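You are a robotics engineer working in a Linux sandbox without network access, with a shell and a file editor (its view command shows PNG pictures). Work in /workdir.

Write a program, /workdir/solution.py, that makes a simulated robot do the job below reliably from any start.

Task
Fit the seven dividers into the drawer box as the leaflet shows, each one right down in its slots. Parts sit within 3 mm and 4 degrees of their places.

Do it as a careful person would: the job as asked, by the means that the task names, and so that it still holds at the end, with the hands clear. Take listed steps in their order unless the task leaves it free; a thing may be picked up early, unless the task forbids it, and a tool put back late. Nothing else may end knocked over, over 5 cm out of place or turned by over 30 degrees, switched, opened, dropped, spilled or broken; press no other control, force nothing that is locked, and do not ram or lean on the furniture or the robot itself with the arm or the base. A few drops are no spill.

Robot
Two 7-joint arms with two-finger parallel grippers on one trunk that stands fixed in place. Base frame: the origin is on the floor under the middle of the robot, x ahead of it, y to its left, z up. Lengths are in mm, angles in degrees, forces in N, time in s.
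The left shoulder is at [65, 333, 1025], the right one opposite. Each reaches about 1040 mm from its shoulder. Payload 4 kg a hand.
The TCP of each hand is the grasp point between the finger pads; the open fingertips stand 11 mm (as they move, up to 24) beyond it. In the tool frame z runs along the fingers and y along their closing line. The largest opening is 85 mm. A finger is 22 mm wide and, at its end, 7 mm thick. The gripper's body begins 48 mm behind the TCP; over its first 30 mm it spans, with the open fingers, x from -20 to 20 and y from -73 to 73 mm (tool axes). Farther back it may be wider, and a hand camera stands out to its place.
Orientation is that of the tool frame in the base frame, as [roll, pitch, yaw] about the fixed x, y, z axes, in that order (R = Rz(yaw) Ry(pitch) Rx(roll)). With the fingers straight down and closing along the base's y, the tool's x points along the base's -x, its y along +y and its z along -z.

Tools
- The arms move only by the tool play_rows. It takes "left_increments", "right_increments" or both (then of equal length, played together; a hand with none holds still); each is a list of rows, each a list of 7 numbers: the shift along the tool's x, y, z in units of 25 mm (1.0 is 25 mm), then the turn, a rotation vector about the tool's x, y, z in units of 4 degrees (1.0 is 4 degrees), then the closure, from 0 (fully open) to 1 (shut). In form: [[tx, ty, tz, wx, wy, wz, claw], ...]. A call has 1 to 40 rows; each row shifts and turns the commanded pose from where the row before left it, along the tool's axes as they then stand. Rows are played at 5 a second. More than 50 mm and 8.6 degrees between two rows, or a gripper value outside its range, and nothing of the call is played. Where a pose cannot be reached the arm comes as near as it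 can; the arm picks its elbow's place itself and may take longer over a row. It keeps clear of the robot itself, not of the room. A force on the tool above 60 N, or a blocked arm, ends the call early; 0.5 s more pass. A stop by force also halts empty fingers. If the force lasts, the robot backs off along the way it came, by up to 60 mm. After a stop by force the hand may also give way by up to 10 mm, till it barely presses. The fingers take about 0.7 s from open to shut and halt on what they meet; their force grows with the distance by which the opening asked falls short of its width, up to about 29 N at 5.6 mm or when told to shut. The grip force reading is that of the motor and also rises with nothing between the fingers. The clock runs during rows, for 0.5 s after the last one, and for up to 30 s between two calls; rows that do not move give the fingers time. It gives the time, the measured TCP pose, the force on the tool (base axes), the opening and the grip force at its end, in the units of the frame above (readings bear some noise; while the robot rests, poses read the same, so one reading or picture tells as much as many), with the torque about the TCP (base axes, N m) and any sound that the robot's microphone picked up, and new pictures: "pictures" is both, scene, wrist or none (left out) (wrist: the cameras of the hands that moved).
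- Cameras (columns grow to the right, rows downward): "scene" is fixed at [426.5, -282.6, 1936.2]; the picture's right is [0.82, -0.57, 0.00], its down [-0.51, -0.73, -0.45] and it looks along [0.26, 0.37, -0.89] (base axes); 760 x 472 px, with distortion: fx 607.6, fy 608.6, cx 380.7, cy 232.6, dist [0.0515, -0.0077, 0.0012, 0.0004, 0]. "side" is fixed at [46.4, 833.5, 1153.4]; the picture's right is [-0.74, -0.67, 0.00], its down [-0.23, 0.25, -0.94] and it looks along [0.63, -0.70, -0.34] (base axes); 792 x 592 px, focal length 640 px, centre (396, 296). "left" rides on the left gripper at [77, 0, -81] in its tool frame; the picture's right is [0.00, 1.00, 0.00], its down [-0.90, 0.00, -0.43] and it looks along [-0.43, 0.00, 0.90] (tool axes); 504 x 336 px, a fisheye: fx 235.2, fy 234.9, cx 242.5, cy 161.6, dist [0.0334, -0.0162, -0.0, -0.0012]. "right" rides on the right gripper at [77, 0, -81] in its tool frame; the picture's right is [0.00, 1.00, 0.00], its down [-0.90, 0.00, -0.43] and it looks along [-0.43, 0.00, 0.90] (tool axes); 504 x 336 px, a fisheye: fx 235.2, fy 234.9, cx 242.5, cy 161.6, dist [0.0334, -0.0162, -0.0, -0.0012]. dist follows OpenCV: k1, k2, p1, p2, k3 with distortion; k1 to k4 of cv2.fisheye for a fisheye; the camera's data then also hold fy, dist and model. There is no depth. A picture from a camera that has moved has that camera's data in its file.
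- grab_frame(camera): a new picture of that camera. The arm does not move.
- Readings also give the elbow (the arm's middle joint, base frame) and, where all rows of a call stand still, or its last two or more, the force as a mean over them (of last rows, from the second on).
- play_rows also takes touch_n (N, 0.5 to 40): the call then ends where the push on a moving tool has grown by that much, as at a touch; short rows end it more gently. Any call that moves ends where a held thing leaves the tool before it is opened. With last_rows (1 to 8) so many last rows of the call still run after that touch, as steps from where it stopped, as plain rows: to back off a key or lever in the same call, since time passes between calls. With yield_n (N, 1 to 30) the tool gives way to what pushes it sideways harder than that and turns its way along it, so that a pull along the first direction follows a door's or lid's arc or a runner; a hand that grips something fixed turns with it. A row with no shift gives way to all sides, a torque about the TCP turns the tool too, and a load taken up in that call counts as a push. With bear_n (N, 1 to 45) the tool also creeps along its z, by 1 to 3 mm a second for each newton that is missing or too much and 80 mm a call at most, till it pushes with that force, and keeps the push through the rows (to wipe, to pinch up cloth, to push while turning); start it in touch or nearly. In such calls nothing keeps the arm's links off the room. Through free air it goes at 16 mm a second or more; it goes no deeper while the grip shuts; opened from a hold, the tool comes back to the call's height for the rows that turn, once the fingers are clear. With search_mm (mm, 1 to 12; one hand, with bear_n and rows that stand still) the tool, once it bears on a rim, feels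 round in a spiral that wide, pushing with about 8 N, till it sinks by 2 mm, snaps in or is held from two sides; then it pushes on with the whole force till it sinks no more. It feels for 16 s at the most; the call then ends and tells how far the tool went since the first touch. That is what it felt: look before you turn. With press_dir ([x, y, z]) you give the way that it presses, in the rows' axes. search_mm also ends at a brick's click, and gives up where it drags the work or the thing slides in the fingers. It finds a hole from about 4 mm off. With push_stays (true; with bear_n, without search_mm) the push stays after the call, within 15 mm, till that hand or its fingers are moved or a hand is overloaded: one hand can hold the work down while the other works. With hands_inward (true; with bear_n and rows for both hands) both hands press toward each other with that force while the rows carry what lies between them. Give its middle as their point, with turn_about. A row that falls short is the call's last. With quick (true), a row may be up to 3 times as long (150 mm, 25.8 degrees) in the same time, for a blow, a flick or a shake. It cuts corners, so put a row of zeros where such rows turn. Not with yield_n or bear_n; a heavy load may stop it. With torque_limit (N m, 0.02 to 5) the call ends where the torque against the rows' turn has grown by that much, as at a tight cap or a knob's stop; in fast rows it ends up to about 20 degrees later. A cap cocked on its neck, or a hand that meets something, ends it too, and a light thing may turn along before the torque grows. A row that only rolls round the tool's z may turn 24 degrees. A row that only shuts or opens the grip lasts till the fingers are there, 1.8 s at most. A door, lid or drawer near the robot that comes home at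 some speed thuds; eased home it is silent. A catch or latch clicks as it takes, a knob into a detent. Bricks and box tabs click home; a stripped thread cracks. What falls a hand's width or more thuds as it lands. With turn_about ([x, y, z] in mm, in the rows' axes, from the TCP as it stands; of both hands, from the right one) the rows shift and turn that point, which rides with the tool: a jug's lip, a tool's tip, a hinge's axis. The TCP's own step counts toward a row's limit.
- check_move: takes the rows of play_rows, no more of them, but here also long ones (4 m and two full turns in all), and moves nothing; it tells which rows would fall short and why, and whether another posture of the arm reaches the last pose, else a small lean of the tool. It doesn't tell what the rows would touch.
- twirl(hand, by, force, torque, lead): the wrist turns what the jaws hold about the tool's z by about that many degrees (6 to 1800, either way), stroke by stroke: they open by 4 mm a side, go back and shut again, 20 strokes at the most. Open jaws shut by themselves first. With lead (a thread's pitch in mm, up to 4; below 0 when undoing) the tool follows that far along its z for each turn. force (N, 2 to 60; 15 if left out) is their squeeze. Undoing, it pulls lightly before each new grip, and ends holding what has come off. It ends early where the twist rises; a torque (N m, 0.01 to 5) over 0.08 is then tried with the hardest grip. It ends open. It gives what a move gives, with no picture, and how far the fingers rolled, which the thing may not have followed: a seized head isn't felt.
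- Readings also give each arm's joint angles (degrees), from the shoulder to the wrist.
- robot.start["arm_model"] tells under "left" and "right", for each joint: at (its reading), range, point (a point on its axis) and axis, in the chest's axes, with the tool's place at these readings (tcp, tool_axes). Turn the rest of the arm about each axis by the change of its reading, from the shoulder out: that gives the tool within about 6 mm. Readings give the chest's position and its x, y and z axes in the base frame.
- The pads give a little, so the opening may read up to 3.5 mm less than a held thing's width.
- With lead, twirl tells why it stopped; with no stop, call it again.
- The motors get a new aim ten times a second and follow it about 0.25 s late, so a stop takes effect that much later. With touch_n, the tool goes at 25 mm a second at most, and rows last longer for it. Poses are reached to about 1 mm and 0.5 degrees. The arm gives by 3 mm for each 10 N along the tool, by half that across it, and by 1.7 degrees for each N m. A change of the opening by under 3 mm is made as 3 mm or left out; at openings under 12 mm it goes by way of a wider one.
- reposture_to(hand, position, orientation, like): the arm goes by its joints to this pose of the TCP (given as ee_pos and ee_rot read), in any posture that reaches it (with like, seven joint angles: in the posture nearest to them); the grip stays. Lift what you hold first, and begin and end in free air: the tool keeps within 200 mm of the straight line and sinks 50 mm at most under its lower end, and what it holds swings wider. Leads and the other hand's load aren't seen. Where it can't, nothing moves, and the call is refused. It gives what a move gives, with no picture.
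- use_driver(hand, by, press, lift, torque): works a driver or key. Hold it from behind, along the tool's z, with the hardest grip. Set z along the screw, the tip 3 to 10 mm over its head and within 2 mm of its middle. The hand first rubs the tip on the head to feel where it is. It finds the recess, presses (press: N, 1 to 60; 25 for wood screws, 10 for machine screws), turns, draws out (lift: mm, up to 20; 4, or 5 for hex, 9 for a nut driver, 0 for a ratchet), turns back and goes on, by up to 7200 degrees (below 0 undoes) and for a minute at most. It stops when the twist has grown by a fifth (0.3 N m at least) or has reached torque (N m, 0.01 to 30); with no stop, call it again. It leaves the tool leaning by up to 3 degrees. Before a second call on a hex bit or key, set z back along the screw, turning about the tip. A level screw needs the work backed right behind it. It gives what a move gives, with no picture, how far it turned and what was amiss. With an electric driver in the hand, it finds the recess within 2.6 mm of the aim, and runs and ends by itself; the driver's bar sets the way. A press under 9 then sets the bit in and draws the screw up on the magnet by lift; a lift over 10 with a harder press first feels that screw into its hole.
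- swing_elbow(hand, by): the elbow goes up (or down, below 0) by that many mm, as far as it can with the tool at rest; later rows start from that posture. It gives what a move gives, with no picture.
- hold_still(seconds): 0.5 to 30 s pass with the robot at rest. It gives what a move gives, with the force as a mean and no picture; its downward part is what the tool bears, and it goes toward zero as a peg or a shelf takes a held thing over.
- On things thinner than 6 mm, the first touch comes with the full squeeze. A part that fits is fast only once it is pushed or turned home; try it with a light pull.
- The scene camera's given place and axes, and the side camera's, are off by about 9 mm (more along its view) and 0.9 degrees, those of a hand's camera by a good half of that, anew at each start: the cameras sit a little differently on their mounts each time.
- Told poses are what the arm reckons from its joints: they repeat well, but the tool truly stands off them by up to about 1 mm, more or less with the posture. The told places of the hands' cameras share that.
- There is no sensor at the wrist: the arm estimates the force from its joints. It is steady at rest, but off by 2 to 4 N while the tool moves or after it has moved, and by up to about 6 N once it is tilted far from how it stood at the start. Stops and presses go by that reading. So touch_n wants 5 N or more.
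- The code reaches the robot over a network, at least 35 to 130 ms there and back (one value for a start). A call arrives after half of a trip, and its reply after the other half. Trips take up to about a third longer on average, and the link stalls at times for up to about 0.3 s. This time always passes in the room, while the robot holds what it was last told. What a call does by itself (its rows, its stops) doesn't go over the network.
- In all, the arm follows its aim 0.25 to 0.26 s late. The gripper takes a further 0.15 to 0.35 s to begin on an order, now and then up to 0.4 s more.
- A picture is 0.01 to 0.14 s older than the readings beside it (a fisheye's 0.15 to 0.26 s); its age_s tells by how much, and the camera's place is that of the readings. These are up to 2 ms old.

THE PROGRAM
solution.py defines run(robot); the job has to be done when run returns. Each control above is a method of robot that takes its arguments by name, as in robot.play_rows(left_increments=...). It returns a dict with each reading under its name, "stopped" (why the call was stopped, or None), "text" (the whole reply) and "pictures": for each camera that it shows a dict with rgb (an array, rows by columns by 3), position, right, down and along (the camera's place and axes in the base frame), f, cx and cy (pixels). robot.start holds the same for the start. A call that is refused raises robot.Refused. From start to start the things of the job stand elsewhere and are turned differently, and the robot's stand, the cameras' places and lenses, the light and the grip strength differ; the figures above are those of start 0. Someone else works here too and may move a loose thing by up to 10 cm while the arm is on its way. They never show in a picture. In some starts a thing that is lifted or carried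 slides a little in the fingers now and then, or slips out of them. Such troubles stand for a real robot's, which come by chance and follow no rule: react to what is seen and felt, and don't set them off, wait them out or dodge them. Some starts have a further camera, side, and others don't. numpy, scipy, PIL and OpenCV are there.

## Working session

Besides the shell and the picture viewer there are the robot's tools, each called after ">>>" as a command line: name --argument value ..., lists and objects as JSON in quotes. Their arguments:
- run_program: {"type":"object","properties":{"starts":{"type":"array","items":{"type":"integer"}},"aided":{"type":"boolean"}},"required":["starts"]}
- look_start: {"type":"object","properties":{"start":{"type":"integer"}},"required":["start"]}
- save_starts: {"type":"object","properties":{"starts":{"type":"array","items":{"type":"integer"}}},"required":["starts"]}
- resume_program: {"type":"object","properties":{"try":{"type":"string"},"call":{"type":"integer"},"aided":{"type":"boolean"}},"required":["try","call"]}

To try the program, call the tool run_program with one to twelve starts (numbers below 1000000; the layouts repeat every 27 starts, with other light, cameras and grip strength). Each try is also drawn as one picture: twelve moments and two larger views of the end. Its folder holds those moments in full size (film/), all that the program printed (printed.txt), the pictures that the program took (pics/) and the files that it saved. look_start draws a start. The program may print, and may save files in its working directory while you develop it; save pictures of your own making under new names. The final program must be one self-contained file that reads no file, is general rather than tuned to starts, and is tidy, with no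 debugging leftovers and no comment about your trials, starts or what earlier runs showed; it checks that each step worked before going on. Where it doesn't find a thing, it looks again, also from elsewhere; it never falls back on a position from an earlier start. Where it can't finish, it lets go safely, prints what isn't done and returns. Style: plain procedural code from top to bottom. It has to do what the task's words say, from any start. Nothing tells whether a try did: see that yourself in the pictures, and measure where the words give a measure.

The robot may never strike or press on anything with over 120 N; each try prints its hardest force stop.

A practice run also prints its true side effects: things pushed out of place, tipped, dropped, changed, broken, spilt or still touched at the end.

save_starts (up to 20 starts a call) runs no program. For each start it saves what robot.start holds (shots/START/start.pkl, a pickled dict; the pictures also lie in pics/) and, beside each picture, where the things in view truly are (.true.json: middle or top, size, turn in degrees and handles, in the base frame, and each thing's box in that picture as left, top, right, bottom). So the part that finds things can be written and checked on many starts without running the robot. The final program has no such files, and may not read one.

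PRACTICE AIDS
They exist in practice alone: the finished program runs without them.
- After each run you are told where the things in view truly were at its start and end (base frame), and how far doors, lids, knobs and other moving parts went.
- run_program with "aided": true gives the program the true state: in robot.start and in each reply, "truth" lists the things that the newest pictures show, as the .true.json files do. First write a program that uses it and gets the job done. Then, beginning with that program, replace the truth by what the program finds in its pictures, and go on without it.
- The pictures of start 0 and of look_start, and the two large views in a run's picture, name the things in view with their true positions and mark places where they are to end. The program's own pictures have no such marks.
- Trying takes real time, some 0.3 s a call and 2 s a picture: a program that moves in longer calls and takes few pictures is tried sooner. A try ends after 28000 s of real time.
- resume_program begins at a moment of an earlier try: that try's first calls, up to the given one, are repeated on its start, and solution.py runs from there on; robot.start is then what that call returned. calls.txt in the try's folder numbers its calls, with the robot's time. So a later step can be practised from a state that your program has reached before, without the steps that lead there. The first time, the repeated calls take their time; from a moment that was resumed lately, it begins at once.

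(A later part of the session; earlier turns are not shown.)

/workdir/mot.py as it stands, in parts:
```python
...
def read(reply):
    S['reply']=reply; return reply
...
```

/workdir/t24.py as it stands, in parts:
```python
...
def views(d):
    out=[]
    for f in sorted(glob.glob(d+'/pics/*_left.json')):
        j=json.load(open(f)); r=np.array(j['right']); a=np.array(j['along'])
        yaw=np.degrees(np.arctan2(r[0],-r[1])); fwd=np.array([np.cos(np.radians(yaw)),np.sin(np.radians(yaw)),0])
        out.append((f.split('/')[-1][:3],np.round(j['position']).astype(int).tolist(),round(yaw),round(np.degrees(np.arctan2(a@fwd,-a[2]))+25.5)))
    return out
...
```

```bash
cd /workdir && cp main.py solution.py && d=$(ls -dt runs/* | head -1) && echo $d && grep -v "truth\|fit#\|reposture\|droop\|settle" $d/log.txt | cut -c1-170 | tail -40
```

```text
runs/028_start325
6|567| search  (array([704., 284., -93.]), 0.79)
27|634| find_box  True
27|634| search  (array([484., -48.,  12.]), 0.68)
40|672| find_box  True
40|672| search  (array([704., -68.,  -6.]), 0.66)
44|684| check_direction dark short divider True
44|684| map_table  True
44|684| survey  True
47|692| find_box  True
55|714| hunt light short divider True 0.99 [780.1  68.  743.3] [-0.6 -0.5  3.6]
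63|751| hunt light short divider True 0.96 [779.4  67.9 743.5] [-0.5 -2.5  4. ]
63|751| locate light short divider True
63|751| pick_up light short divider False on None width 85.1/85.1 J [  54.   67.   44.   38.   -6.   93. -105.] [-23.   5.  18. 117. -31.  50.  80.]
63|751| plan_box  (18, array([710.6, 281.2, -93. ]), array([ 670.6,  251.2, -148. ]))
80|806| find_box  True
80|806| drag_box  (np.True_, array([ 679.2,  257.2, -143.1]))
80|806| retrieve light short divider True
82|808| find_box  True
90|829| hunt light short divider True 0.96 [779.3  68.2 744.2] [-0.8 -0.7  3.6]
90|829| locate light short divider True
94|856| take light short divider True left 6.1 [-0.8 -0.5 21.6] [0.3, -1.8, 2.3]
96|860| pick_up light short divider True on left width 6.1/85.1 J [ 31.  56.  16.  56.  -3.  45. -26.] [-23.   5.  18. 117. -31.  50.  80.]
96|860| retrieve light short divider True
103|873| check_direction light short divider True
103|873| sight light short divider True 0.92 [ -1.5  -0.6 104.9   0.2  -0.1  -0.1]
108|881| check_direction light short divider True
108|881| sight light short divider True 0.92 [ 0.   0.4 38.3  0.2 -0.1  0.1]
109|887| insert light short divider True
114|893| seated light short divider True 0.98 [0.1 0.8]
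121|914| take dark short divider True left 6.1 [-8.7  0.2 21.1] [-0.7, -1.5, 0.6]
123|917| pick dark short divider True [ -4.8   0.3 -25. ] [ 48.  61.  17.  43.   0.  56. -37.]
129|930| sight dark short divider True 0.98 [  1.1  -2.8 104.8   0.2   0.2   0.3]
135|940| sight dark short divider True 0.99 [ 1.2  0.3 37.6 -0.  -0.1  0. ]
136|945| insert dark short divider True
141|952| seated dark short divider True 0.98 [-0.3 -0.6]
149|970| find_box  True
149|970| inspect  2.1/0.87 -0.1/0.97 -0.3/0.94 0.7/1.00 -0.2/0.98 0.5/0.90 0.7/0.88
152|984| end cpu 78
```

```bash
cd /workdir && cp main.py solution.py && cp main.py v/main_029.py && python3 -m py_compile solution.py && md5sum solution.py && grep -cE "open\(|truth|pickle|imwrite|_log" solution.py
```

```text
90d81a08f678047bcd2bdfbb6ef0a4c7  solution.py
0
```

>>> run_program --starts '[405,406,409,411,416,418,421,422,424,425,430,431]'

```text
start 405: the program ran to its end; ended at 633 s after 265 calls; force stops 0; side effects: none; picture: runs/029_start405/film.png
truly, at the start (base frame, mm): drawer box middle [740.0, 253.0, 760.0], turned -147.0 degrees; dark long divider middle [730.0, 511.0, 755.0], turned -6.0 degrees; light long divider middle [734.0, 552.0, 755.0], turned -6.0 degrees; cross divider middle [735.0, -32.0, 755.0], turned 8.0 degrees; cross divider middle [747.0, -116.0, 755.0], turned 8.0 degrees; bridge divider middle [738.0, 594.0, 755.0], turned -6.0 degrees; dark short divider middle [753.0, -157.0, 755.0], turned 8.0 degrees; light short divider middle [741.0, -74.0, 755.0], turned 8.0 degrees; narrow divider holder middle [734.0, 552.0, 733.0], turned -96.0 degrees
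truly, at the end (base frame, mm): drawer box middle [661.0, 226.0, 760.0], turned -112.0 degrees; dark long divider middle [628.0, 262.0, 749.0], turned -112.0 degrees; light long divider middle [697.0, 234.0, 749.0], turned -112.0 degrees; cross divider middle [697.0, 315.0, 749.0], turned -22.0 degrees; cross divider middle [652.0, 203.0, 749.0], turned -22.0 degrees; bridge divider middle [705.0, 354.0, 749.0], turned -22.0 degrees; dark short divider middle [566.0, 180.0, 749.0], turned -22.0 degrees; light short divider middle [735.0, 235.0, 749.0], turned -22.0 degrees; narrow divider holder middle [734.0, 552.0, 733.0], turned -96.0 degrees
All seven dividers are down in their slots.

start 406: the program ran to its end; ended at 713 s after 295 calls; force stops 0; side effects: none; picture: runs/029_start406/film.png
truly, at the start (base frame, mm): drawer box middle [710.0, 261.0, 760.0], turned -93.0 degrees; dark long divider middle [757.0, 505.0, 755.0], turned 8.0 degrees; light long divider middle [751.0, 547.0, 755.0], turned 8.0 degrees; cross divider middle [708.0, -6.0, 755.0], turned -5.0 degrees; cross divider middle [701.0, -90.0, 755.0], turned -5.0 degrees; bridge divider middle [745.0, 588.0, 755.0], turned 8.0 degrees; dark short divider middle [698.0, -131.0, 755.0], turned -5.0 degrees; light short divider middle [705.0, -48.0, 755.0], turned -5.0 degrees
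truly, at the end (base frame, mm): drawer box middle [710.0, 261.0, 760.0], turned -93.0 degrees; dark long divider middle [667.0, 285.0, 749.0], turned -93.0 degrees; light long divider middle [742.0, 280.0, 749.0], turned -93.0 degrees; cross divider middle [716.0, 357.0, 749.0], turned -3.0 degrees; cross divider middle [709.0, 237.0, 749.0], turned -3.0 degrees; bridge divider middle [711.0, 397.0, 749.0], turned -3.0 degrees; dark short divider middle [634.0, 186.0, 749.0], turned -3.0 degrees; light short divider middle [777.0, 293.0, 749.0], turned -3.0 degrees; narrow divider holder middle [751.0, 547.0, 733.0], turned -82.0 degrees
All seven dividers are down in their slots.

start 409: the program ran to its end; ended at 588 s after 259 calls; force stops 0; side effects: none; picture: runs/029_start409/film.png
truly, at the start (base frame, mm): drawer box middle [780.0, 249.0, 760.0], turned -101.0 degrees; dark long divider middle [720.0, 497.0, 755.0], turned -6.0 degrees; light long divider middle [725.0, 539.0, 755.0], turned -6.0 degrees; cross divider middle [658.0, -3.0, 755.0], turned 3.0 degrees; cross divider middle [663.0, -87.0, 755.0], turned 3.0 degrees; bridge divider middle [729.0, 581.0, 755.0], turned -6.0 degrees; dark short divider middle [665.0, -128.0, 755.0], turned 3.0 degrees; light short divider middle [661.0, -45.0, 755.0], turned 3.0 degrees; narrow divider holder middle [725.0, 539.0, 733.0], turned -96.0 degrees; wide divider holder middle [662.0, -66.0, 733.0], turned -87.0 degrees
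truly, at the end (base frame, mm): drawer box middle [729.0, 237.0, 760.0], turned -81.0 degrees; dark long divider middle [681.0, 252.0, 749.0], turned -81.0 degrees; light long divider middle [756.0, 263.0, 749.0], turned -81.0 degrees; cross divider middle [714.0, 333.0, 749.0], turned 9.0 degrees; cross divider middle [732.0, 213.0, 750.0], turned 9.0 degrees; bridge divider middle [701.0, 371.0, 749.0], turned 9.0 degrees; dark short divider middle [670.0, 149.0, 749.0], turned 9.0 degrees; light short divider middle [788.0, 282.0, 749.0], turned 9.0 degrees; narrow divider holder middle [725.0, 539.0, 733.0], turned -96.0 degrees
All seven dividers are down in their slots.

start 411: the program ran to its end; ended at 697 s after 287 calls; force stops 0; side effects: none; picture: runs/029_start411/film.png
truly, at the start (base frame, mm): drawer box middle [797.0, 228.0, 760.0], turned -173.0 degrees; dark long divider middle [753.0, 519.0, 755.0], turned 1.0 degrees; light long divider middle [752.0, 561.0, 755.0], turned 1.0 degrees; cross divider middle [698.0, 6.0, 755.0], turned -3.0 degrees; cross divider middle [694.0, -78.0, 755.0], turned -3.0 degrees; bridge divider middle [752.0, 603.0, 755.0], turned 1.0 degrees; dark short divider middle [692.0, -120.0, 755.0], turned -3.0 degrees; light short divider middle [696.0, -36.0, 755.0], turned -3.0 degrees
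truly, at the end (base frame, mm): drawer box middle [705.0, 230.0, 760.0], turned -99.0 degrees; dark long divider middle [664.0, 258.0, 749.0], turned -99.0 degrees; light long divider middle [738.0, 246.0, 749.0], turned -99.0 degrees; cross divider middle [721.0, 324.0, 749.0], turned -9.0 degrees; cross divider middle [701.0, 206.0, 749.0], turned -9.0 degrees; bridge divider middle [720.0, 365.0, 749.0], turned -10.0 degrees; dark short divider middle [621.0, 163.0, 749.0], turned -9.0 degrees; light short divider middle [775.0, 255.0, 749.0], turned -9.0 degrees; narrow divider holder middle [752.0, 560.0, 733.0], turned -89.0 degrees
All seven dividers are down in their slots.

start 416: the program ran to its end; ended at 654 s after 289 calls; force stops 0; side effects: none; picture: runs/029_start416/film.png
truly, at the start (base frame, mm): drawer box middle [749.0, 229.0, 760.0], turned 170.0 degrees; dark long divider middle [748.0, 520.0, 755.0], turned 3.0 degrees; light long divider middle [746.0, 562.0, 755.0], turned 3.0 degrees; cross divider middle [753.0, -8.0, 755.0], turned -27.0 degrees; cross divider middle [715.0, -82.0, 755.0], turned -27.0 degrees; bridge divider middle [744.0, 604.0, 755.0], turned 3.0 degrees; dark short divider middle [696.0, -120.0, 755.0], turned -27.0 degrees; light short divider middle [734.0, -45.0, 755.0], turned -27.0 degrees
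truly, at the end (base frame, mm): drawer box middle [713.0, 260.0, 760.0], turned -86.0 degrees; dark long divider middle [667.0, 277.0, 749.0], turned -86.0 degrees; light long divider middle [742.0, 283.0, 749.0], turned -86.0 degrees; cross divider middle [707.0, 355.0, 750.0], turned 4.0 degrees; cross divider middle [715.0, 236.0, 750.0], turned 4.0 degrees; bridge divider middle [696.0, 395.0, 749.0], turned 4.0 degrees; dark short divider middle [647.0, 176.0, 750.0], turned 4.0 degrees; light short divider middle [776.0, 301.0, 749.0], turned 4.0 degrees; narrow divider holder middle [746.0, 562.0, 733.0], turned -87.0 degrees
truly, parts that move: pizza box right front ear turns from 90 (shut) to 0 (open) degrees: -0 at the start, -0 to -0 on the way, -0 at the end
All seven dividers are down in their slots.

start 418: the program ran to its end; ended at 1105 s after 405 calls; force stops 0; side effects: none; picture: runs/029_start418/film.png
truly, at the start (base frame, mm): drawer box middle [765.0, 212.0, 760.0], turned -166.0 degrees; dark long divider middle [709.0, 501.0, 755.0], turned -12.0 degrees; light long divider middle [718.0, 542.0, 755.0], turned -12.0 degrees; cross divider middle [749.0, -28.0, 755.0], turned -19.0 degrees; cross divider middle [722.0, -107.0, 755.0], turned -19.0 degrees; bridge divider middle [727.0, 583.0, 755.0], turned -12.0 degrees; dark short divider middle [708.0, -147.0, 755.0], turned -19.0 degrees; light short divider middle [736.0, -68.0, 755.0], turned -19.0 degrees; wide divider holder middle [729.0, -87.0, 733.0], turned -109.0 degrees; narrow divider holder middle [718.0, 542.0, 733.0], turned -102.0 degrees
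truly, at the end (base frame, mm): drawer box middle [635.0, 231.0, 760.0], turned -125.0 degrees; dark long divider middle [610.0, 274.0, 749.0], turned -125.0 degrees; light long divider middle [672.0, 231.0, 749.0], turned -125.0 degrees; cross divider middle [690.0, 309.0, 749.0], turned -35.0 degrees; cross divider middle [621.0, 211.0, 749.0], turned -35.0 degrees; bridge divider middle [706.0, 347.0, 749.0], turned -35.0 degrees; dark short divider middle [530.0, 207.0, 749.0], turned -34.0 degrees; light short divider middle [709.0, 224.0, 749.0], turned -35.0 degrees; narrow divider holder middle [718.0, 542.0, 733.0], turned -102.0 degrees
All seven dividers are down in their slots.

start 421: the program ran to its end; ended at 610 s after 258 calls; force stops 0; side effects: none; picture: runs/029_start421/film.png
truly, at the start (base frame, mm): drawer box middle [735.0, 207.0, 760.0], turned -167.0 degrees; dark long divider middle [719.0, 502.0, 755.0], turned -11.0 degrees; light long divider middle [726.0, 543.0, 755.0], turned -11.0 degrees; cross divider middle [723.0, -29.0, 755.0], turned -8.0 degrees; cross divider middle [712.0, -112.0, 755.0], turned -8.0 degrees; bridge divider middle [734.0, 584.0, 755.0], turned -11.0 degrees; dark short divider middle [706.0, -154.0, 755.0], turned -8.0 degrees; light short divider middle [718.0, -71.0, 755.0], turned -8.0 degrees; wide divider holder middle [715.0, -91.0, 733.0], turned -98.0 degrees
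truly, at the end (base frame, mm): drawer box middle [669.0, 232.0, 760.0], turned -107.0 degrees; dark long divider middle [632.0, 265.0, 749.0], turned -107.0 degrees; light long divider middle [704.0, 243.0, 749.0], turned -107.0 degrees; cross divider middle [698.0, 324.0, 749.0], turned -17.0 degrees; cross divider middle [662.0, 209.0, 750.0], turned -17.0 degrees; bridge divider middle [703.0, 364.0, 749.0], turned -17.0 degrees; dark short divider middle [577.0, 178.0, 749.0], turned -17.0 degrees; light short divider middle [742.0, 247.0, 749.0], turned -17.0 degrees; narrow divider holder middle [726.0, 543.0, 733.0], turned -101.0 degrees
All seven dividers are down in their slots.

start 422: the program ran to its end; ended at 637 s after 269 calls; force stops 0; side effects: none; picture: runs/029_start422/film.png
truly, at the start (base frame, mm): drawer box middle [729.0, 219.0, 760.0], turned 0.0 degrees; dark long divider middle [722.0, 555.0, 755.0], turned -14.0 degrees; light long divider middle [732.0, 596.0, 755.0], turned -14.0 degrees; cross divider middle [717.0, 34.0, 755.0], turned -12.0 degrees; cross divider middle [699.0, -49.0, 755.0], turned -12.0 degrees; bridge divider middle [742.0, 637.0, 755.0], turned -14.0 degrees; dark short divider middle [691.0, -90.0, 755.0], turned -12.0 degrees; light short divider middle [708.0, -7.0, 755.0], turned -12.0 degrees; wide divider holder middle [704.0, -28.0, 733.0], turned -102.0 degrees; narrow divider holder middle [732.0, 596.0, 733.0], turned -104.0 degrees
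truly, at the end (base frame, mm): drawer box middle [705.0, 267.0, 760.0], turned -22.0 degrees; dark long divider middle [669.0, 233.0, 749.0], turned -22.0 degrees; light long divider middle [697.0, 303.0, 749.0], turned -22.0 degrees; cross divider middle [616.0, 303.0, 749.0], turned 68.0 degrees; cross divider middle [727.0, 258.0, 749.0], turned 68.0 degrees; bridge divider middle [576.0, 311.0, 749.0], turned 68.0 degrees; dark short divider middle [752.0, 171.0, 749.0], turned 68.0 degrees; light short divider middle [695.0, 340.0, 749.0], turned 68.0 degrees; narrow divider holder middle [732.0, 596.0, 733.0], turned -104.0 degrees
All seven dividers are down in their slots.

start 424: the program ran to its end; ended at 664 s after 277 calls; force stops 0; side effects: none; picture: runs/029_start424/film.png
truly, at the start (base frame, mm): drawer box middle [714.0, 195.0, 760.0], turned 179.0 degrees; dark long divider middle [712.0, 499.0, 755.0], turned -1.0 degrees; light long divider middle [713.0, 541.0, 755.0], turned -1.0 degrees; cross divider middle [704.0, -1.0, 755.0], turned 18.0 degrees; cross divider middle [731.0, -81.0, 755.0], turned 18.0 degrees; bridge divider middle [714.0, 583.0, 755.0], turned -1.0 degrees; dark short divider middle [744.0, -121.0, 755.0], turned 18.0 degrees; light short divider middle [718.0, -41.0, 755.0], turned 18.0 degrees; narrow divider holder middle [713.0, 541.0, 733.0], turned -91.0 degrees; wide divider holder middle [724.0, -61.0, 733.0], turned -72.0 degrees
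truly, at the end (base frame, mm): drawer box middle [645.0, 235.0, 760.0], turned -113.0 degrees; dark long divider middle [613.0, 272.0, 749.0], turned -113.0 degrees; light long divider middle [682.0, 242.0, 749.0], turned -113.0 degrees; cross divider middle [684.0, 323.0, 749.0], turned -23.0 degrees; cross divider middle [636.0, 213.0, 749.0], turned -23.0 degrees; bridge divider middle [693.0, 362.0, 749.0], turned -24.0 degrees; dark short divider middle [548.0, 191.0, 749.0], turned -24.0 degrees; light short divider middle [720.0, 243.0, 749.0], turned -23.0 degrees; narrow divider holder middle [713.0, 541.0, 733.0], turned -91.0 degrees
All seven dividers are down in their slots.

start 425: the program ran to its end; ended at 607 s after 257 calls; force stops 0; side effects: none; picture: runs/029_start425/film.png
truly, at the start (base frame, mm): drawer box middle [780.0, 225.0, 760.0], turned 161.0 degrees; dark long divider middle [738.0, 495.0, 755.0], turned -9.0 degrees; light long divider middle [744.0, 536.0, 755.0], turned -9.0 degrees; cross divider middle [748.0, -35.0, 755.0], turned 1.0 degrees; cross divider middle [749.0, -119.0, 755.0], turned 1.0 degrees; bridge divider middle [751.0, 578.0, 755.0], turned -9.0 degrees; dark short divider middle [749.0, -161.0, 755.0], turned 1.0 degrees; light short divider middle [748.0, -77.0, 755.0], turned 1.0 degrees
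truly, at the end (base frame, mm): drawer box middle [666.0, 218.0, 760.0], turned -109.0 degrees; dark long divider middle [630.0, 252.0, 749.0], turned -109.0 degrees; light long divider middle [701.0, 228.0, 749.0], turned -109.0 degrees; cross divider middle [698.0, 308.0, 749.0], turned -19.0 degrees; cross divider middle [658.0, 195.0, 749.0], turned -19.0 degrees; bridge divider middle [704.0, 348.0, 749.0], turned -19.0 degrees; dark short divider middle [572.0, 167.0, 749.0], turned -19.0 degrees; light short divider middle [739.0, 231.0, 749.0], turned -19.0 degrees; narrow divider holder middle [744.0, 536.0, 733.0], turned -99.0 degrees
All seven dividers are down in their slots.

start 430: the program ran to its end; ended at 739 s after 311 calls; force stops 0; side effects: none; picture: runs/029_start430/film.png
truly, at the start (base frame, mm): drawer box middle [678.0, 234.0, 760.0], turned 90.0 degrees; dark long divider middle [740.0, 532.0, 755.0], turned -10.0 degrees; light long divider middle [748.0, 574.0, 755.0], turned -10.0 degrees; cross divider middle [684.0, -10.0, 755.0], turned -9.0 degrees; cross divider middle [672.0, -93.0, 755.0], turned -9.0 degrees; bridge divider middle [755.0, 615.0, 755.0], turned -10.0 degrees; dark short divider middle [665.0, -134.0, 755.0], turned -9.0 degrees; light short divider middle [678.0, -51.0, 755.0], turned -9.0 degrees
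truly, at the end (base frame, mm): drawer box middle [681.0, 329.0, 760.0], turned -12.0 degrees; dark long divider middle [651.0, 289.0, 749.0], turned -12.0 degrees; light long divider middle [667.0, 363.0, 749.0], turned -12.0 degrees; cross divider middle [587.0, 349.0, 749.0], turned 78.0 degrees; cross divider middle [705.0, 324.0, 749.0], turned 78.0 degrees; bridge divider middle [546.0, 350.0, 749.0], turned 78.0 degrees; dark short divider middle [744.0, 242.0, 749.0], turned 78.0 degrees; light short divider middle [659.0, 400.0, 749.0], turned 78.0 degrees; narrow divider holder middle [748.0, 574.0, 733.0], turned -100.0 degrees
truly, parts that move: pizza box left lid wing turns from 90 (shut) to 0 (open) degrees: 0 at the start, 0 to 0 on the way, 0 at the end; pizza box left back ear turns from 90 (shut) to 0 (open) degrees: 0 at the start, 0 to 0 on the way, 0 at the end; pizza box left side turns from 90 (shut) to 0 (open) degrees: 0 at the start, 0 to 0 on the way, 0 at the end; pizza box left front ear turns from 90 (shut) to 0 (open) degrees: -0 at the start, -0 to -0 on the way, -0 at the end; pizza box lid flap turns from 90 (shut) to 0 (open) degrees: 0 at the start, 0 to 0 on the way, 0 at the end; pizza box back wall turns from 90 (shut) to 0 (open) degrees: -0 at the start, -0 to -0 on the way, -0 at the end; pizza box lid turns from 90 (shut) to 0 (open) degrees: 0 at the start, 0 to 0 on the way, 0 at the end; pizza box front wall turns from 90 (shut) to 0 (open) degrees: -0 at the start, -0 to -0 on the way, -0 at the end
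All seven dividers are down in their slots.

start 431: the program ran to its end; ended at 608 s after 263 calls; force stops 0; side effects: none; picture: runs/029_start431/film.png
truly, at the start (base frame, mm): drawer box middle [764.0, 230.0, 760.0], turned -176.0 degrees; dark long divider middle [726.0, 516.0, 755.0], turned 0.0 degrees; light long divider middle [726.0, 558.0, 755.0], turned 0.0 degrees; cross divider middle [656.0, 2.0, 755.0], turned -2.0 degrees; cross divider middle [654.0, -82.0, 755.0], turned -2.0 degrees; bridge divider middle [726.0, 600.0, 755.0], turned 0.0 degrees; dark short divider middle [652.0, -124.0, 755.0], turned -2.0 degrees; light short divider middle [655.0, -40.0, 755.0], turned -2.0 degrees; narrow divider holder middle [726.0, 558.0, 733.0], turned -90.0 degrees
truly, at the end (base frame, mm): drawer box middle [680.0, 237.0, 760.0], turned -102.0 degrees; dark long divider middle [641.0, 267.0, 749.0], turned -103.0 degrees; light long divider middle [714.0, 251.0, 749.0], turned -103.0 degrees; cross divider middle [701.0, 331.0, 749.0], turned -12.0 degrees; cross divider middle [675.0, 213.0, 749.0], turned -13.0 degrees; bridge divider middle [703.0, 371.0, 750.0], turned -13.0 degrees; dark short divider middle [593.0, 175.0, 749.0], turned -12.0 degrees; light short divider middle [750.0, 258.0, 749.0], turned -12.0 degrees; narrow divider holder middle [726.0, 557.0, 733.0], turned -90.0 degrees
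All seven dividers are down in their slots.
```

```bash
cd /workdir && md5sum solution.py main.py v/main_029.py && wc -l solution.py && cat t22.py && echo ------- && cat t24.py && ls runs | tail -30
```

```text
90d81a08f678047bcd2bdfbb6ef0a4c7  solution.py
90d81a08f678047bcd2bdfbb6ef0a4c7  main.py
90d81a08f678047bcd2bdfbb6ef0a4c7  v/main_029.py
1488 solution.py
import numpy as np
# box, dark long, light long, cross(-75), cross(45), bridge, dark short, light short: x y z turn
R={312:"738 245 760 -81;691 259 749 -81;765 271 749 -81;724 340 750 9;742 221 750 9;711 379 750 9;679 156 749 9;797 291 749 8",
313:"657 233 760 -113;624 269 749 -113;693 240 749 -113;694 321 750 -23;647 210 749 -23;703 361 749 -23;560 188 749 -23;731 241 749 -23",
314:"700 268 760 -24;662 236 749 -24;693 304 749 -24;612 307 749 66;722 258 749 66;572 316 749 66;742 170 749 67;693 341 749 67",
315:"716 229 760 -89;671 250 749 -89;746 251 749 -89;715 325 749 1;717 205 749 1;708 365 749 1;646 150 749 1;781 266 749 1",
316:"672 252 760 -97;630 279 749 -97;705 269 749 -97;684 347 749 -7;669 228 749 -7;682 388 749 -7;591 183 749 -7;741 280 749 -7",
317:"660 210 760 -113;628 246 749 -113;697 217 749 -113;699 297 749 -23;651 187 750 -23;708 337 750 -23;563 165 749 -23;735 217 749 -24",
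318:"725 237 760 -82;678 252 749 -82;752 262 749 -82;712 332 750 8;728 213 749 8;700 371 749 8;665 150 749 8;785 281 749 8",
319:"699 262 760 -87;654 280 749 -87;729 284 749 -87;694 357 749 3;701 237 749 3;684 397 750 3;633 178 749 3;763 301 749 4",
320:"698 226 760 -98;656 253 749 -98;731 243 749 -98;711 321 749 -8;695 202 749 -8;709 362 749 -8;615 157 749 -8;767 253 749 -8",
321:"742 258 760 -82;694 273 749 -82;768 283 749 -82;728 353 749 8;745 234 749 8;715 392 749 8;681 170 749 8;800 303 749 8",
322:"658 254 760 -111;623 289 749 -111;694 262 749 -111;692 343 749 -21;649 231 749 -21;700 383 749 -21;562 206 749 -21;731 264 749 -21",
323:"681 238 760 -102;642 268 749 -102;715 252 749 -102;701 332 749 -12;676 215 749 -12;702 373 750 -12;595 176 749 -12;752 260 749 -12"}
seats=np.array([(0,-45,0),(0,30,0),(-75,0,90),(45,0,90),(-115,-7.5,90),(100,-72.5,90),(-15,65,90)])
for k,t in R.items():
    a=np.array([r.split() for r in t.split(';')],float); h=np.radians(a[0,3]); M=np.array([[np.cos(h),-np.sin(h)],[np.sin(h),np.cos(h)]])
    e=np.c_[(a[1:,:2]-a[0,:2])@M+(21,0)-seats[:,:2],a[1:,2]-749.5]
    print(k,'worst mm %.1f'%np.linalg.norm(e,axis=1).max(),'worst deg',np.abs((a[1:,3]-a[0,3]-seats[:,2]+180)%360-180).max(),'dark short',e[5].round(1))
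-------
import json,glob,sys,numpy as np
def views(d):
    out=[]
    for f in sorted(glob.glob(d+'/pics/*_left.json')):
        j=json.load(open(f)); r=np.array(j['right']); a=np.array(j['along'])
        yaw=np.degrees(np.arctan2(r[0],-r[1])); fwd=np.array([np.cos(np.radians(yaw)),np.sin(np.radians(yaw)),0])
        out.append((f.split('/')[-1][:3],np.round(j['position']).astype(int).tolist(),round(yaw),round(np.degrees(np.arctan2(a@fwd,-a[2]))+25.5)))
    return out
if __name__=='__main__':
    for v in views(sys.argv[1])[-int(sys.argv[2]):]: print(*v)
025_start320
025_start321
025_start322
025_start323
026_start324
026_start325
026_start326
026_start327
026_start328
026_start329
026_start330
026_start331
026_start332
026_start333
026_start334
026_start343
027_start325
028_start325
029_start405
029_start406
029_start409
029_start411
029_start416
029_start418
029_start421
029_start422
029_start424
029_start425
029_start430
029_start431
```

```bash
cd /workdir && cat > t30.py <<'E'
import numpy as np
from t24 import views
R={405:"661 226 760 -112;628 262 749 -112;697 234 749 -112;697 315 749 -22;652 203 749 -22;705 354 749 -22;566 180 749 -22;735 235 749 -22",406:"710 261 760 -93;667 285 749 -93;742 280 749 -93;716 357 749 -3;709 237 749 -3;711 397 749 -3;634 186 749 -3;777 293 749 -3",409:"729 237 760 -81;681 252 749 -81;756 263 749 -81;714 333 749 9;732 213 750 9;701 371 749 9;670 149 749 9;788 282 749 9",411:"705 230 760 -99;664 258 749 -99;738 246 749 -99;721 324 749 -9;701 206 749 -9;720 365 749 -10;621 163 749 -9;775 255 749 -9",416:"713 260 760 -86;667 277 749 -86;742 283 749 -86;707 355 750 4;715 236 750 4;696 395 749 4;647 176 750 4;776 301 749 4",418:"635 231 760 -125;610 274 749 -125;672 231 749 -125;690 309 749 -35;621 211 749 -35;706 347 749 -35;530 207 749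 -34;709 224 749 -35",421:"669 232 760 -107;632 265 749 -107;704 243 749 -107;698 324 749 -17;662 209 750 -17;703 364 749 -17;577 178 749 -17;742 247 749 -17",422:"705 267 760 -22;669 233 749 -22;697 303 749 -22;616 303 749 68;727 258 749 68;576 311 749 68;752 171 749 68;695 340 749 68",424:"645 235 760 -113;613 272 749 -113;682 242 749 -113;684 323 749 -23;636 213 749 -23;693 362 749 -24;548 191 749 -24;720 243 749 -23",425:"666 218 760 -109;630 252 749 -109;701 228 749 -109;698 308 749 -19;658 195 749 -19;704 348 749 -19;572 167 749 -19;739 231 749 -19",430:"681 329 760 -12;651 289 749 -12;667 363 749 -12;587 349 749 78;705 324 749 78;546 350 749 78;744 242 749 78;659 400 749 78",431:"680 237 760 -102;641 267 749 -103;714 251 749 -103;701 331 749 -12;675 213 749 -13;703 371 750 -13;593 175 749 -12;750 258 749 -12"}
seats=np.array([(0,-45,0),(0,30,0),(-75,0,90),(45,0,90),(-115,-7.5,90),(100,-72.5,90),(-15,65,90)])
for k,t in R.items():
    a=np.array([r.split() for r in t.split(';')],float); h=np.radians(a[0,3]); M=np.array([[np.cos(h),-np.sin(h)],[np.sin(h),np.cos(h)]])
    e=np.c_[(a[1:,:2]-a[0,:2])@M+(21,0)-seats[:,:2],a[1:,2]-749.5]
    v=views('runs/029_start%d'%k)
    seq=[(x[2],x[3]) for x in v]
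    n=sum(1 for i in range(len(seq)) if seq[i]==(-75,35))
    calls=len(open('runs/029_start%d/calls.txt'%k).read().splitlines())
    print(k,'worst mm %.1f'%np.linalg.norm(e,axis=1).max(),'worst deg',np.abs((a[1:,3]-a[0,3]-seats[:,2]+180)%360-180).max(),'searches',n,'calls',calls,'leftpics',len(v))
E
python3 t30.py; for d in runs/029_*; do echo $d; cat $d/printed.txt; done; tail -5 runs/029_start418/calls.txt; ls runs/029_start418
```

```text
405 worst mm 1.9 worst deg 0.0 searches 0 calls 265 leftpics 58
406 worst mm 1.5 worst deg 0.0 searches 2 calls 295 leftpics 73
409 worst mm 1.5 worst deg 0.0 searches 0 calls 259 leftpics 60
411 worst mm 1.4 worst deg 1.0 searches 0 calls 287 leftpics 64
416 worst mm 1.1 worst deg 0.0 searches 0 calls 289 leftpics 62
418 worst mm 1.0 worst deg 1.0 searches 7 calls 405 leftpics 108
421 worst mm 1.5 worst deg 0.0 searches 0 calls 258 leftpics 58
422 worst mm 1.3 worst deg 0.0 searches 0 calls 269 leftpics 58
424 worst mm 2.1 worst deg 1.0 searches 0 calls 277 leftpics 60
425 worst mm 1.4 worst deg 0.0 searches 0 calls 257 leftpics 58
430 worst mm 1.0 worst deg 0.0 searches 0 calls 311 leftpics 68
431 worst mm 2.2 worst deg 1.0 searches 0 calls 263 leftpics 58
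runs/029_start405
All seven dividers are down in their slots.
runs/029_start406
All seven dividers are down in their slots.
runs/029_start409
All seven dividers are down in their slots.
runs/029_start411
All seven dividers are down in their slots.
runs/029_start416
All seven dividers are down in their slots.
runs/029_start418
All seven dividers are down in their slots.
runs/029_start421
All seven dividers are down in their slots.
runs/029_start422
All seven dividers are down in their slots.
runs/029_start424
All seven dividers are down in their slots.
runs/029_start425
All seven dividers are down in their slots.
runs/029_start430
All seven dividers are down in their slots.
runs/029_start431
All seven dividers are down in their slots.
401 1089.0 s play_rows
402 1090.3 s play_rows
403 1100.4 s reposture_to
404 1104.3 s reposture_to
405 1105.1 s play_rows
calls.txt
film
film.png
pics
printed.txt
solution.py
```

View /workdir/runs/029_start418/film.png

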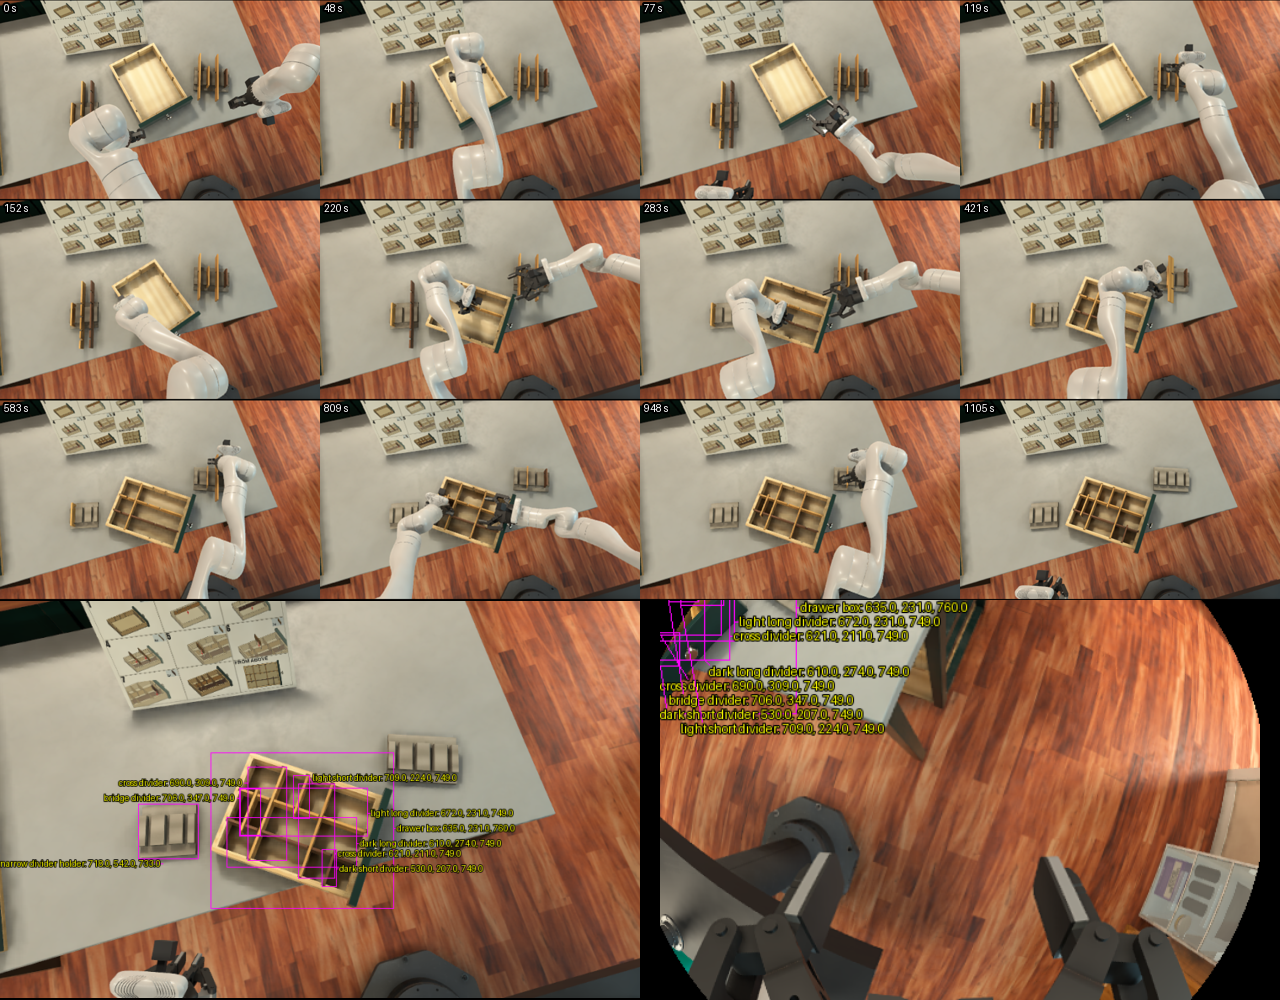

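```bash
cd /workdir && python3 t24.py runs/029_start406 200 | tr '\n' ';' ; echo; echo; python3 t24.py runs/029_start418 200 | tr '\n' ';'; echo; grep -n "^def " solution.py | tail -45
```

```text
000 [252, 723, 1058] 180 0;008 [707, 231, 1111] 0 35;011 [707, 501, 1111] 0 35;014 [657, -49, 1111] 0 35;017 [769, 282, 1011] 0 35;020 [651, 357, 1003] 90 20;023 [750, 283, 988] 0 5;026 [652, 208, 1003] -90 20;049 [773, 552, 998] 9 33;051 [772, 432, 965] 80 40;056 [725, -70, 998] -6 33;058 [718, 50, 965] -80 40;063 [793, 551, 947] 8 25;067 [792, 553, 883] 8 25;068 [792, 553, 980] 8 25;075 [738, 239, 980] -93 25;082 [739, 239, 914] -93 25;089 [739, 240, 981] -93 25;098 [787, 510, 949] 8 25;102 [786, 510, 883] 8 25;103 [786, 510, 981] 8 25;110 [786, 510, 884] 8 25;111 [786, 510, 982] 8 25;117 [665, 256, 984] -93 25;123 [665, 256, 916] -93 25;130 [665, 256, 982] -93 25;139 [731, -5, 949] -5 25;142 [732, -7, 884] -5 25;143 [732, -7, 982] -5 25;149 [738, 356, 983] -4 25;155 [738, 358, 916] -3 25;161 [738, 357, 982] -3 25;169 [723, -90, 949] -5 25;173 [723, -92, 884] -5 25;174 [723, -91, 982] -5 25;179 [731, 236, 982] -3 25;185 [730, 237, 916] -3 25;191 [730, 237, 982] -3 25;199 [775, 592, 949] 8 25;202 [775, 593, 884] 8 25;203 [775, 594, 981] 8 25;210 [775, 592, 884] 8 25;211 [775, 593, 981] 8 25;216 [741, 395, 982] -3 25;222 [742, 396, 914] -3 25;228 [740, 396, 982] -3 25;236 [739, -51, 947] -5 25;239 [738, -51, 883] -5 25;240 [738, -51, 979] -5 25;247 [739, -49, 884] -5 25;248 [740, -49, 981] -5 25;254 [739, -50, 884] -5 25;255 [740, -50, 981] -5 25;261 [810, 292, 984] -3 26;267 [812, 292, 915] -3 24;273 [811, 292, 982] -3 25;280 [724, -133, 950] -5 25;283 [724, -133, 884] -5 25;284 [724, -133, 982] -5 25;287 [737, 282, 1002] 0 25;289 [653, 60, 1006] -75 35;292 [580, -35, 1007] 0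 35;294 [730, -36, 989] 0 10;296 [528, -29, 1006] 75 35;299 [603, -1, 1006] -75 35;301 [531, -96, 1006] 0 35;303 [680, -96, 988] 0 10;305 [476, -63, 1006] 75 35;317 [661, 186, 982] -3 25;323 [661, 185, 913] -3 25;330 [662, 185, 982] -3 25;337 [736, 343, 1003] 0 25;339 [637, 223, 1003] 0 25;

000 [440, 355, 1110] -180 0;007 [706, 229, 1111] 0 35;010 [706, 500, 1111] 0 35;013 [657, -50, 1111] 0 35;016 [842, 213, 1014] 0 35;019 [714, 287, 1005] 90 20;022 [825, 217, 990] 0 5;025 [726, 142, 1004] -90 20;046 [744, 536, 999] -12 33;049 [699, 425, 967] 78 40;053 [749, -94, 1000] -18 33;056 [769, 25, 967] -80 40;060 [801, 340, 936] 14 10;080 [680, 265, 1003] 0 25;082 [760, 533, 948] -12 25;086 [759, 534, 884] -12 25;087 [759, 533, 981] -12 25;093 [647, 195, 982] -125 25;099 [648, 196, 915] -125 26;106 [647, 197, 982] -125 25;113 [738, 495, 949] -12 25;116 [738, 495, 884] -12 25;117 [738, 495, 982] -12 25;123 [592, 248, 983] -125 25;134 [593, 249, 916] -125 25;141 [593, 249, 981] -125 25;148 [772, -34, 949] -19 25;151 [770, -36, 884] -19 25;152 [770, -36, 982] -19 25;158 [708, 296, 983] -35 25;163 [708, 298, 916] -35 25;170 [708, 297, 981] -34 25;178 [742, -115, 949] -19 25;181 [742, -116, 884] -19 25;182 [742, -115, 981] -19 25;185 [672, 248, 1003] 0 25;188 [695, -13, 1006] -75 35;190 [622, -108, 1006] 0 35;192 [723, -74, 989] 0 10;194 [514, -46, 1006] 75 35;197 [694, 23, 1006] -75 35;199 [622, -74, 1006] 0 35;201 [738, -52, 988] 0 10;203 [524, -30, 1006] 75 35;206 [699, -3, 1006] -75 35;208 [626, -98, 1006] 0 35;210 [726, -65, 989] 0 10;212 [516, -38, 1006] 75 35;215 [695, 22, 1006] -75 35;217 [621, -73, 1006] 0 35;219 [737, -52, 988] 0 10;221 [525, -29, 1006] 75 35;235 [814, -140, 998] -19 30;242 [743, -115, 949] -19 25;245 [741, -115, 884] -19 25;246 [741, -115, 951] -19 25;250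 [672, 248, 1002] 0 25;252 [694, -12, 1006] -75 35;255 [621, -107, 1006] 0 35;257 [722, -73, 989] 0 10;259 [513, -45, 1006] 75 35;272 [640, 198, 981] -35 25;277 [642, 196, 916] -34 24;284 [642, 196, 981] -34 24;291 [756, 577, 949] -12 25;294 [756, 577, 884] -12 25;295 [756, 577, 980] -12 25;298 [672, 248, 1002] 0 25;301 [604, 624, 1007] -75 35;303 [626, 584, 1006] 0 35;305 [777, 583, 989] 0 10;307 [700, 488, 1006] 75 35;320 [731, 330, 983] -35 25;326 [728, 331, 915] -35 26;333 [730, 331, 982] -35 26;340 [768, -77, 950] -19 25;344 [705, 230, 1111] 0 35;346 [705, 500, 1111] 0 35;348 [657, -50, 1111] 0 35;350 [748, -89, 1000] -18 33;353 [768, 28, 967] -80 40;356 [646, 231, 1110] 0 35;358 [645, 500, 1110] 0 35;360 [596, -49, 1111] 0 35;362 [747, -90, 1000] -18 33;364 [767, 29, 967] -80 40;367 [747, 229, 1111] 0 35;370 [746, 500, 1112] 0 35;372 [695, -50, 1111] 0 35;374 [750, -92, 1000] -21 33;376 [777, 27, 966] -80 40;379 [768, -77, 949] -19 25;383 [671, 248, 1003] 0 25;385 [710, 28, 1006] -75 35;387 [636, -67, 1006] 0 35;390 [743, -42, 989] 0 10;392 [536, -27, 1006] 75 35;405 [736, 203, 984] -34 25;410 [737, 204, 918] -34 26;416 [737, 205, 982] -34 26;423 [732, -157, 949] -19 25;426 [732, -155, 884] -19 25;427 [732, -154, 981] -19 25;433 [551, 192, 982] -35 25;438 [550, 194, 915] -34 26;444 [550, 194, 982] -34 26;451 [671, 308, 1003] 0 25;453 [571, 188, 1003] 0 25;
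853:def plan_box(parts):
890:def wall_grasps():
898:def drag_box(path):
930:def flat(T, z):
934:def box_gap(pose):
940:def box_view(dx=0, dy=0):
944:def bring_box(parts):
961:def squared(T):
969:def holding(part):
974:def take(part, pose, hand):
983:def droop(part):
992:def pick(part):
1026:def can_put_back(part, hold):
1031:def put_back(part):
1043:def lay_down(part):
1061:def hand_over_seat(part, height, aside=(0, 0)):
1065:def watch(place):
1076:def two_views():
1084:def sight(part):
1102:def lower_corners(part):
1106:def heights(part):
1111:def settle(goal, part):
1120:def insert(part):
1150:def release(part, carrier, place):
1157:def seated(part):
1174:def in_place(part, shots):
1180:def inspect():
1195:def clues(shot, part):
1220:def plate_scores(poses, part, shots, maps, blur):
1248:def poses_of(values):
1254:def hunt(part, shots, likely):
1284:def locate(part):
1307:def holds(part):
1322:def fitting_holds(part):
1328:def held_right(part):
1332:def gap(points, things):
1341:def tight(room, wanted):
1345:def twisted(turns, hand):
1351:def passes(part, giver, held, width, ways):
1368:def onward(part, hand, hold, width):
1373:def pick_up(part):
1410:def hand_over(part):
1430:def retrieve(part):
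1451:def fit_divider(part, waiting):
1478:def run(robot):
```

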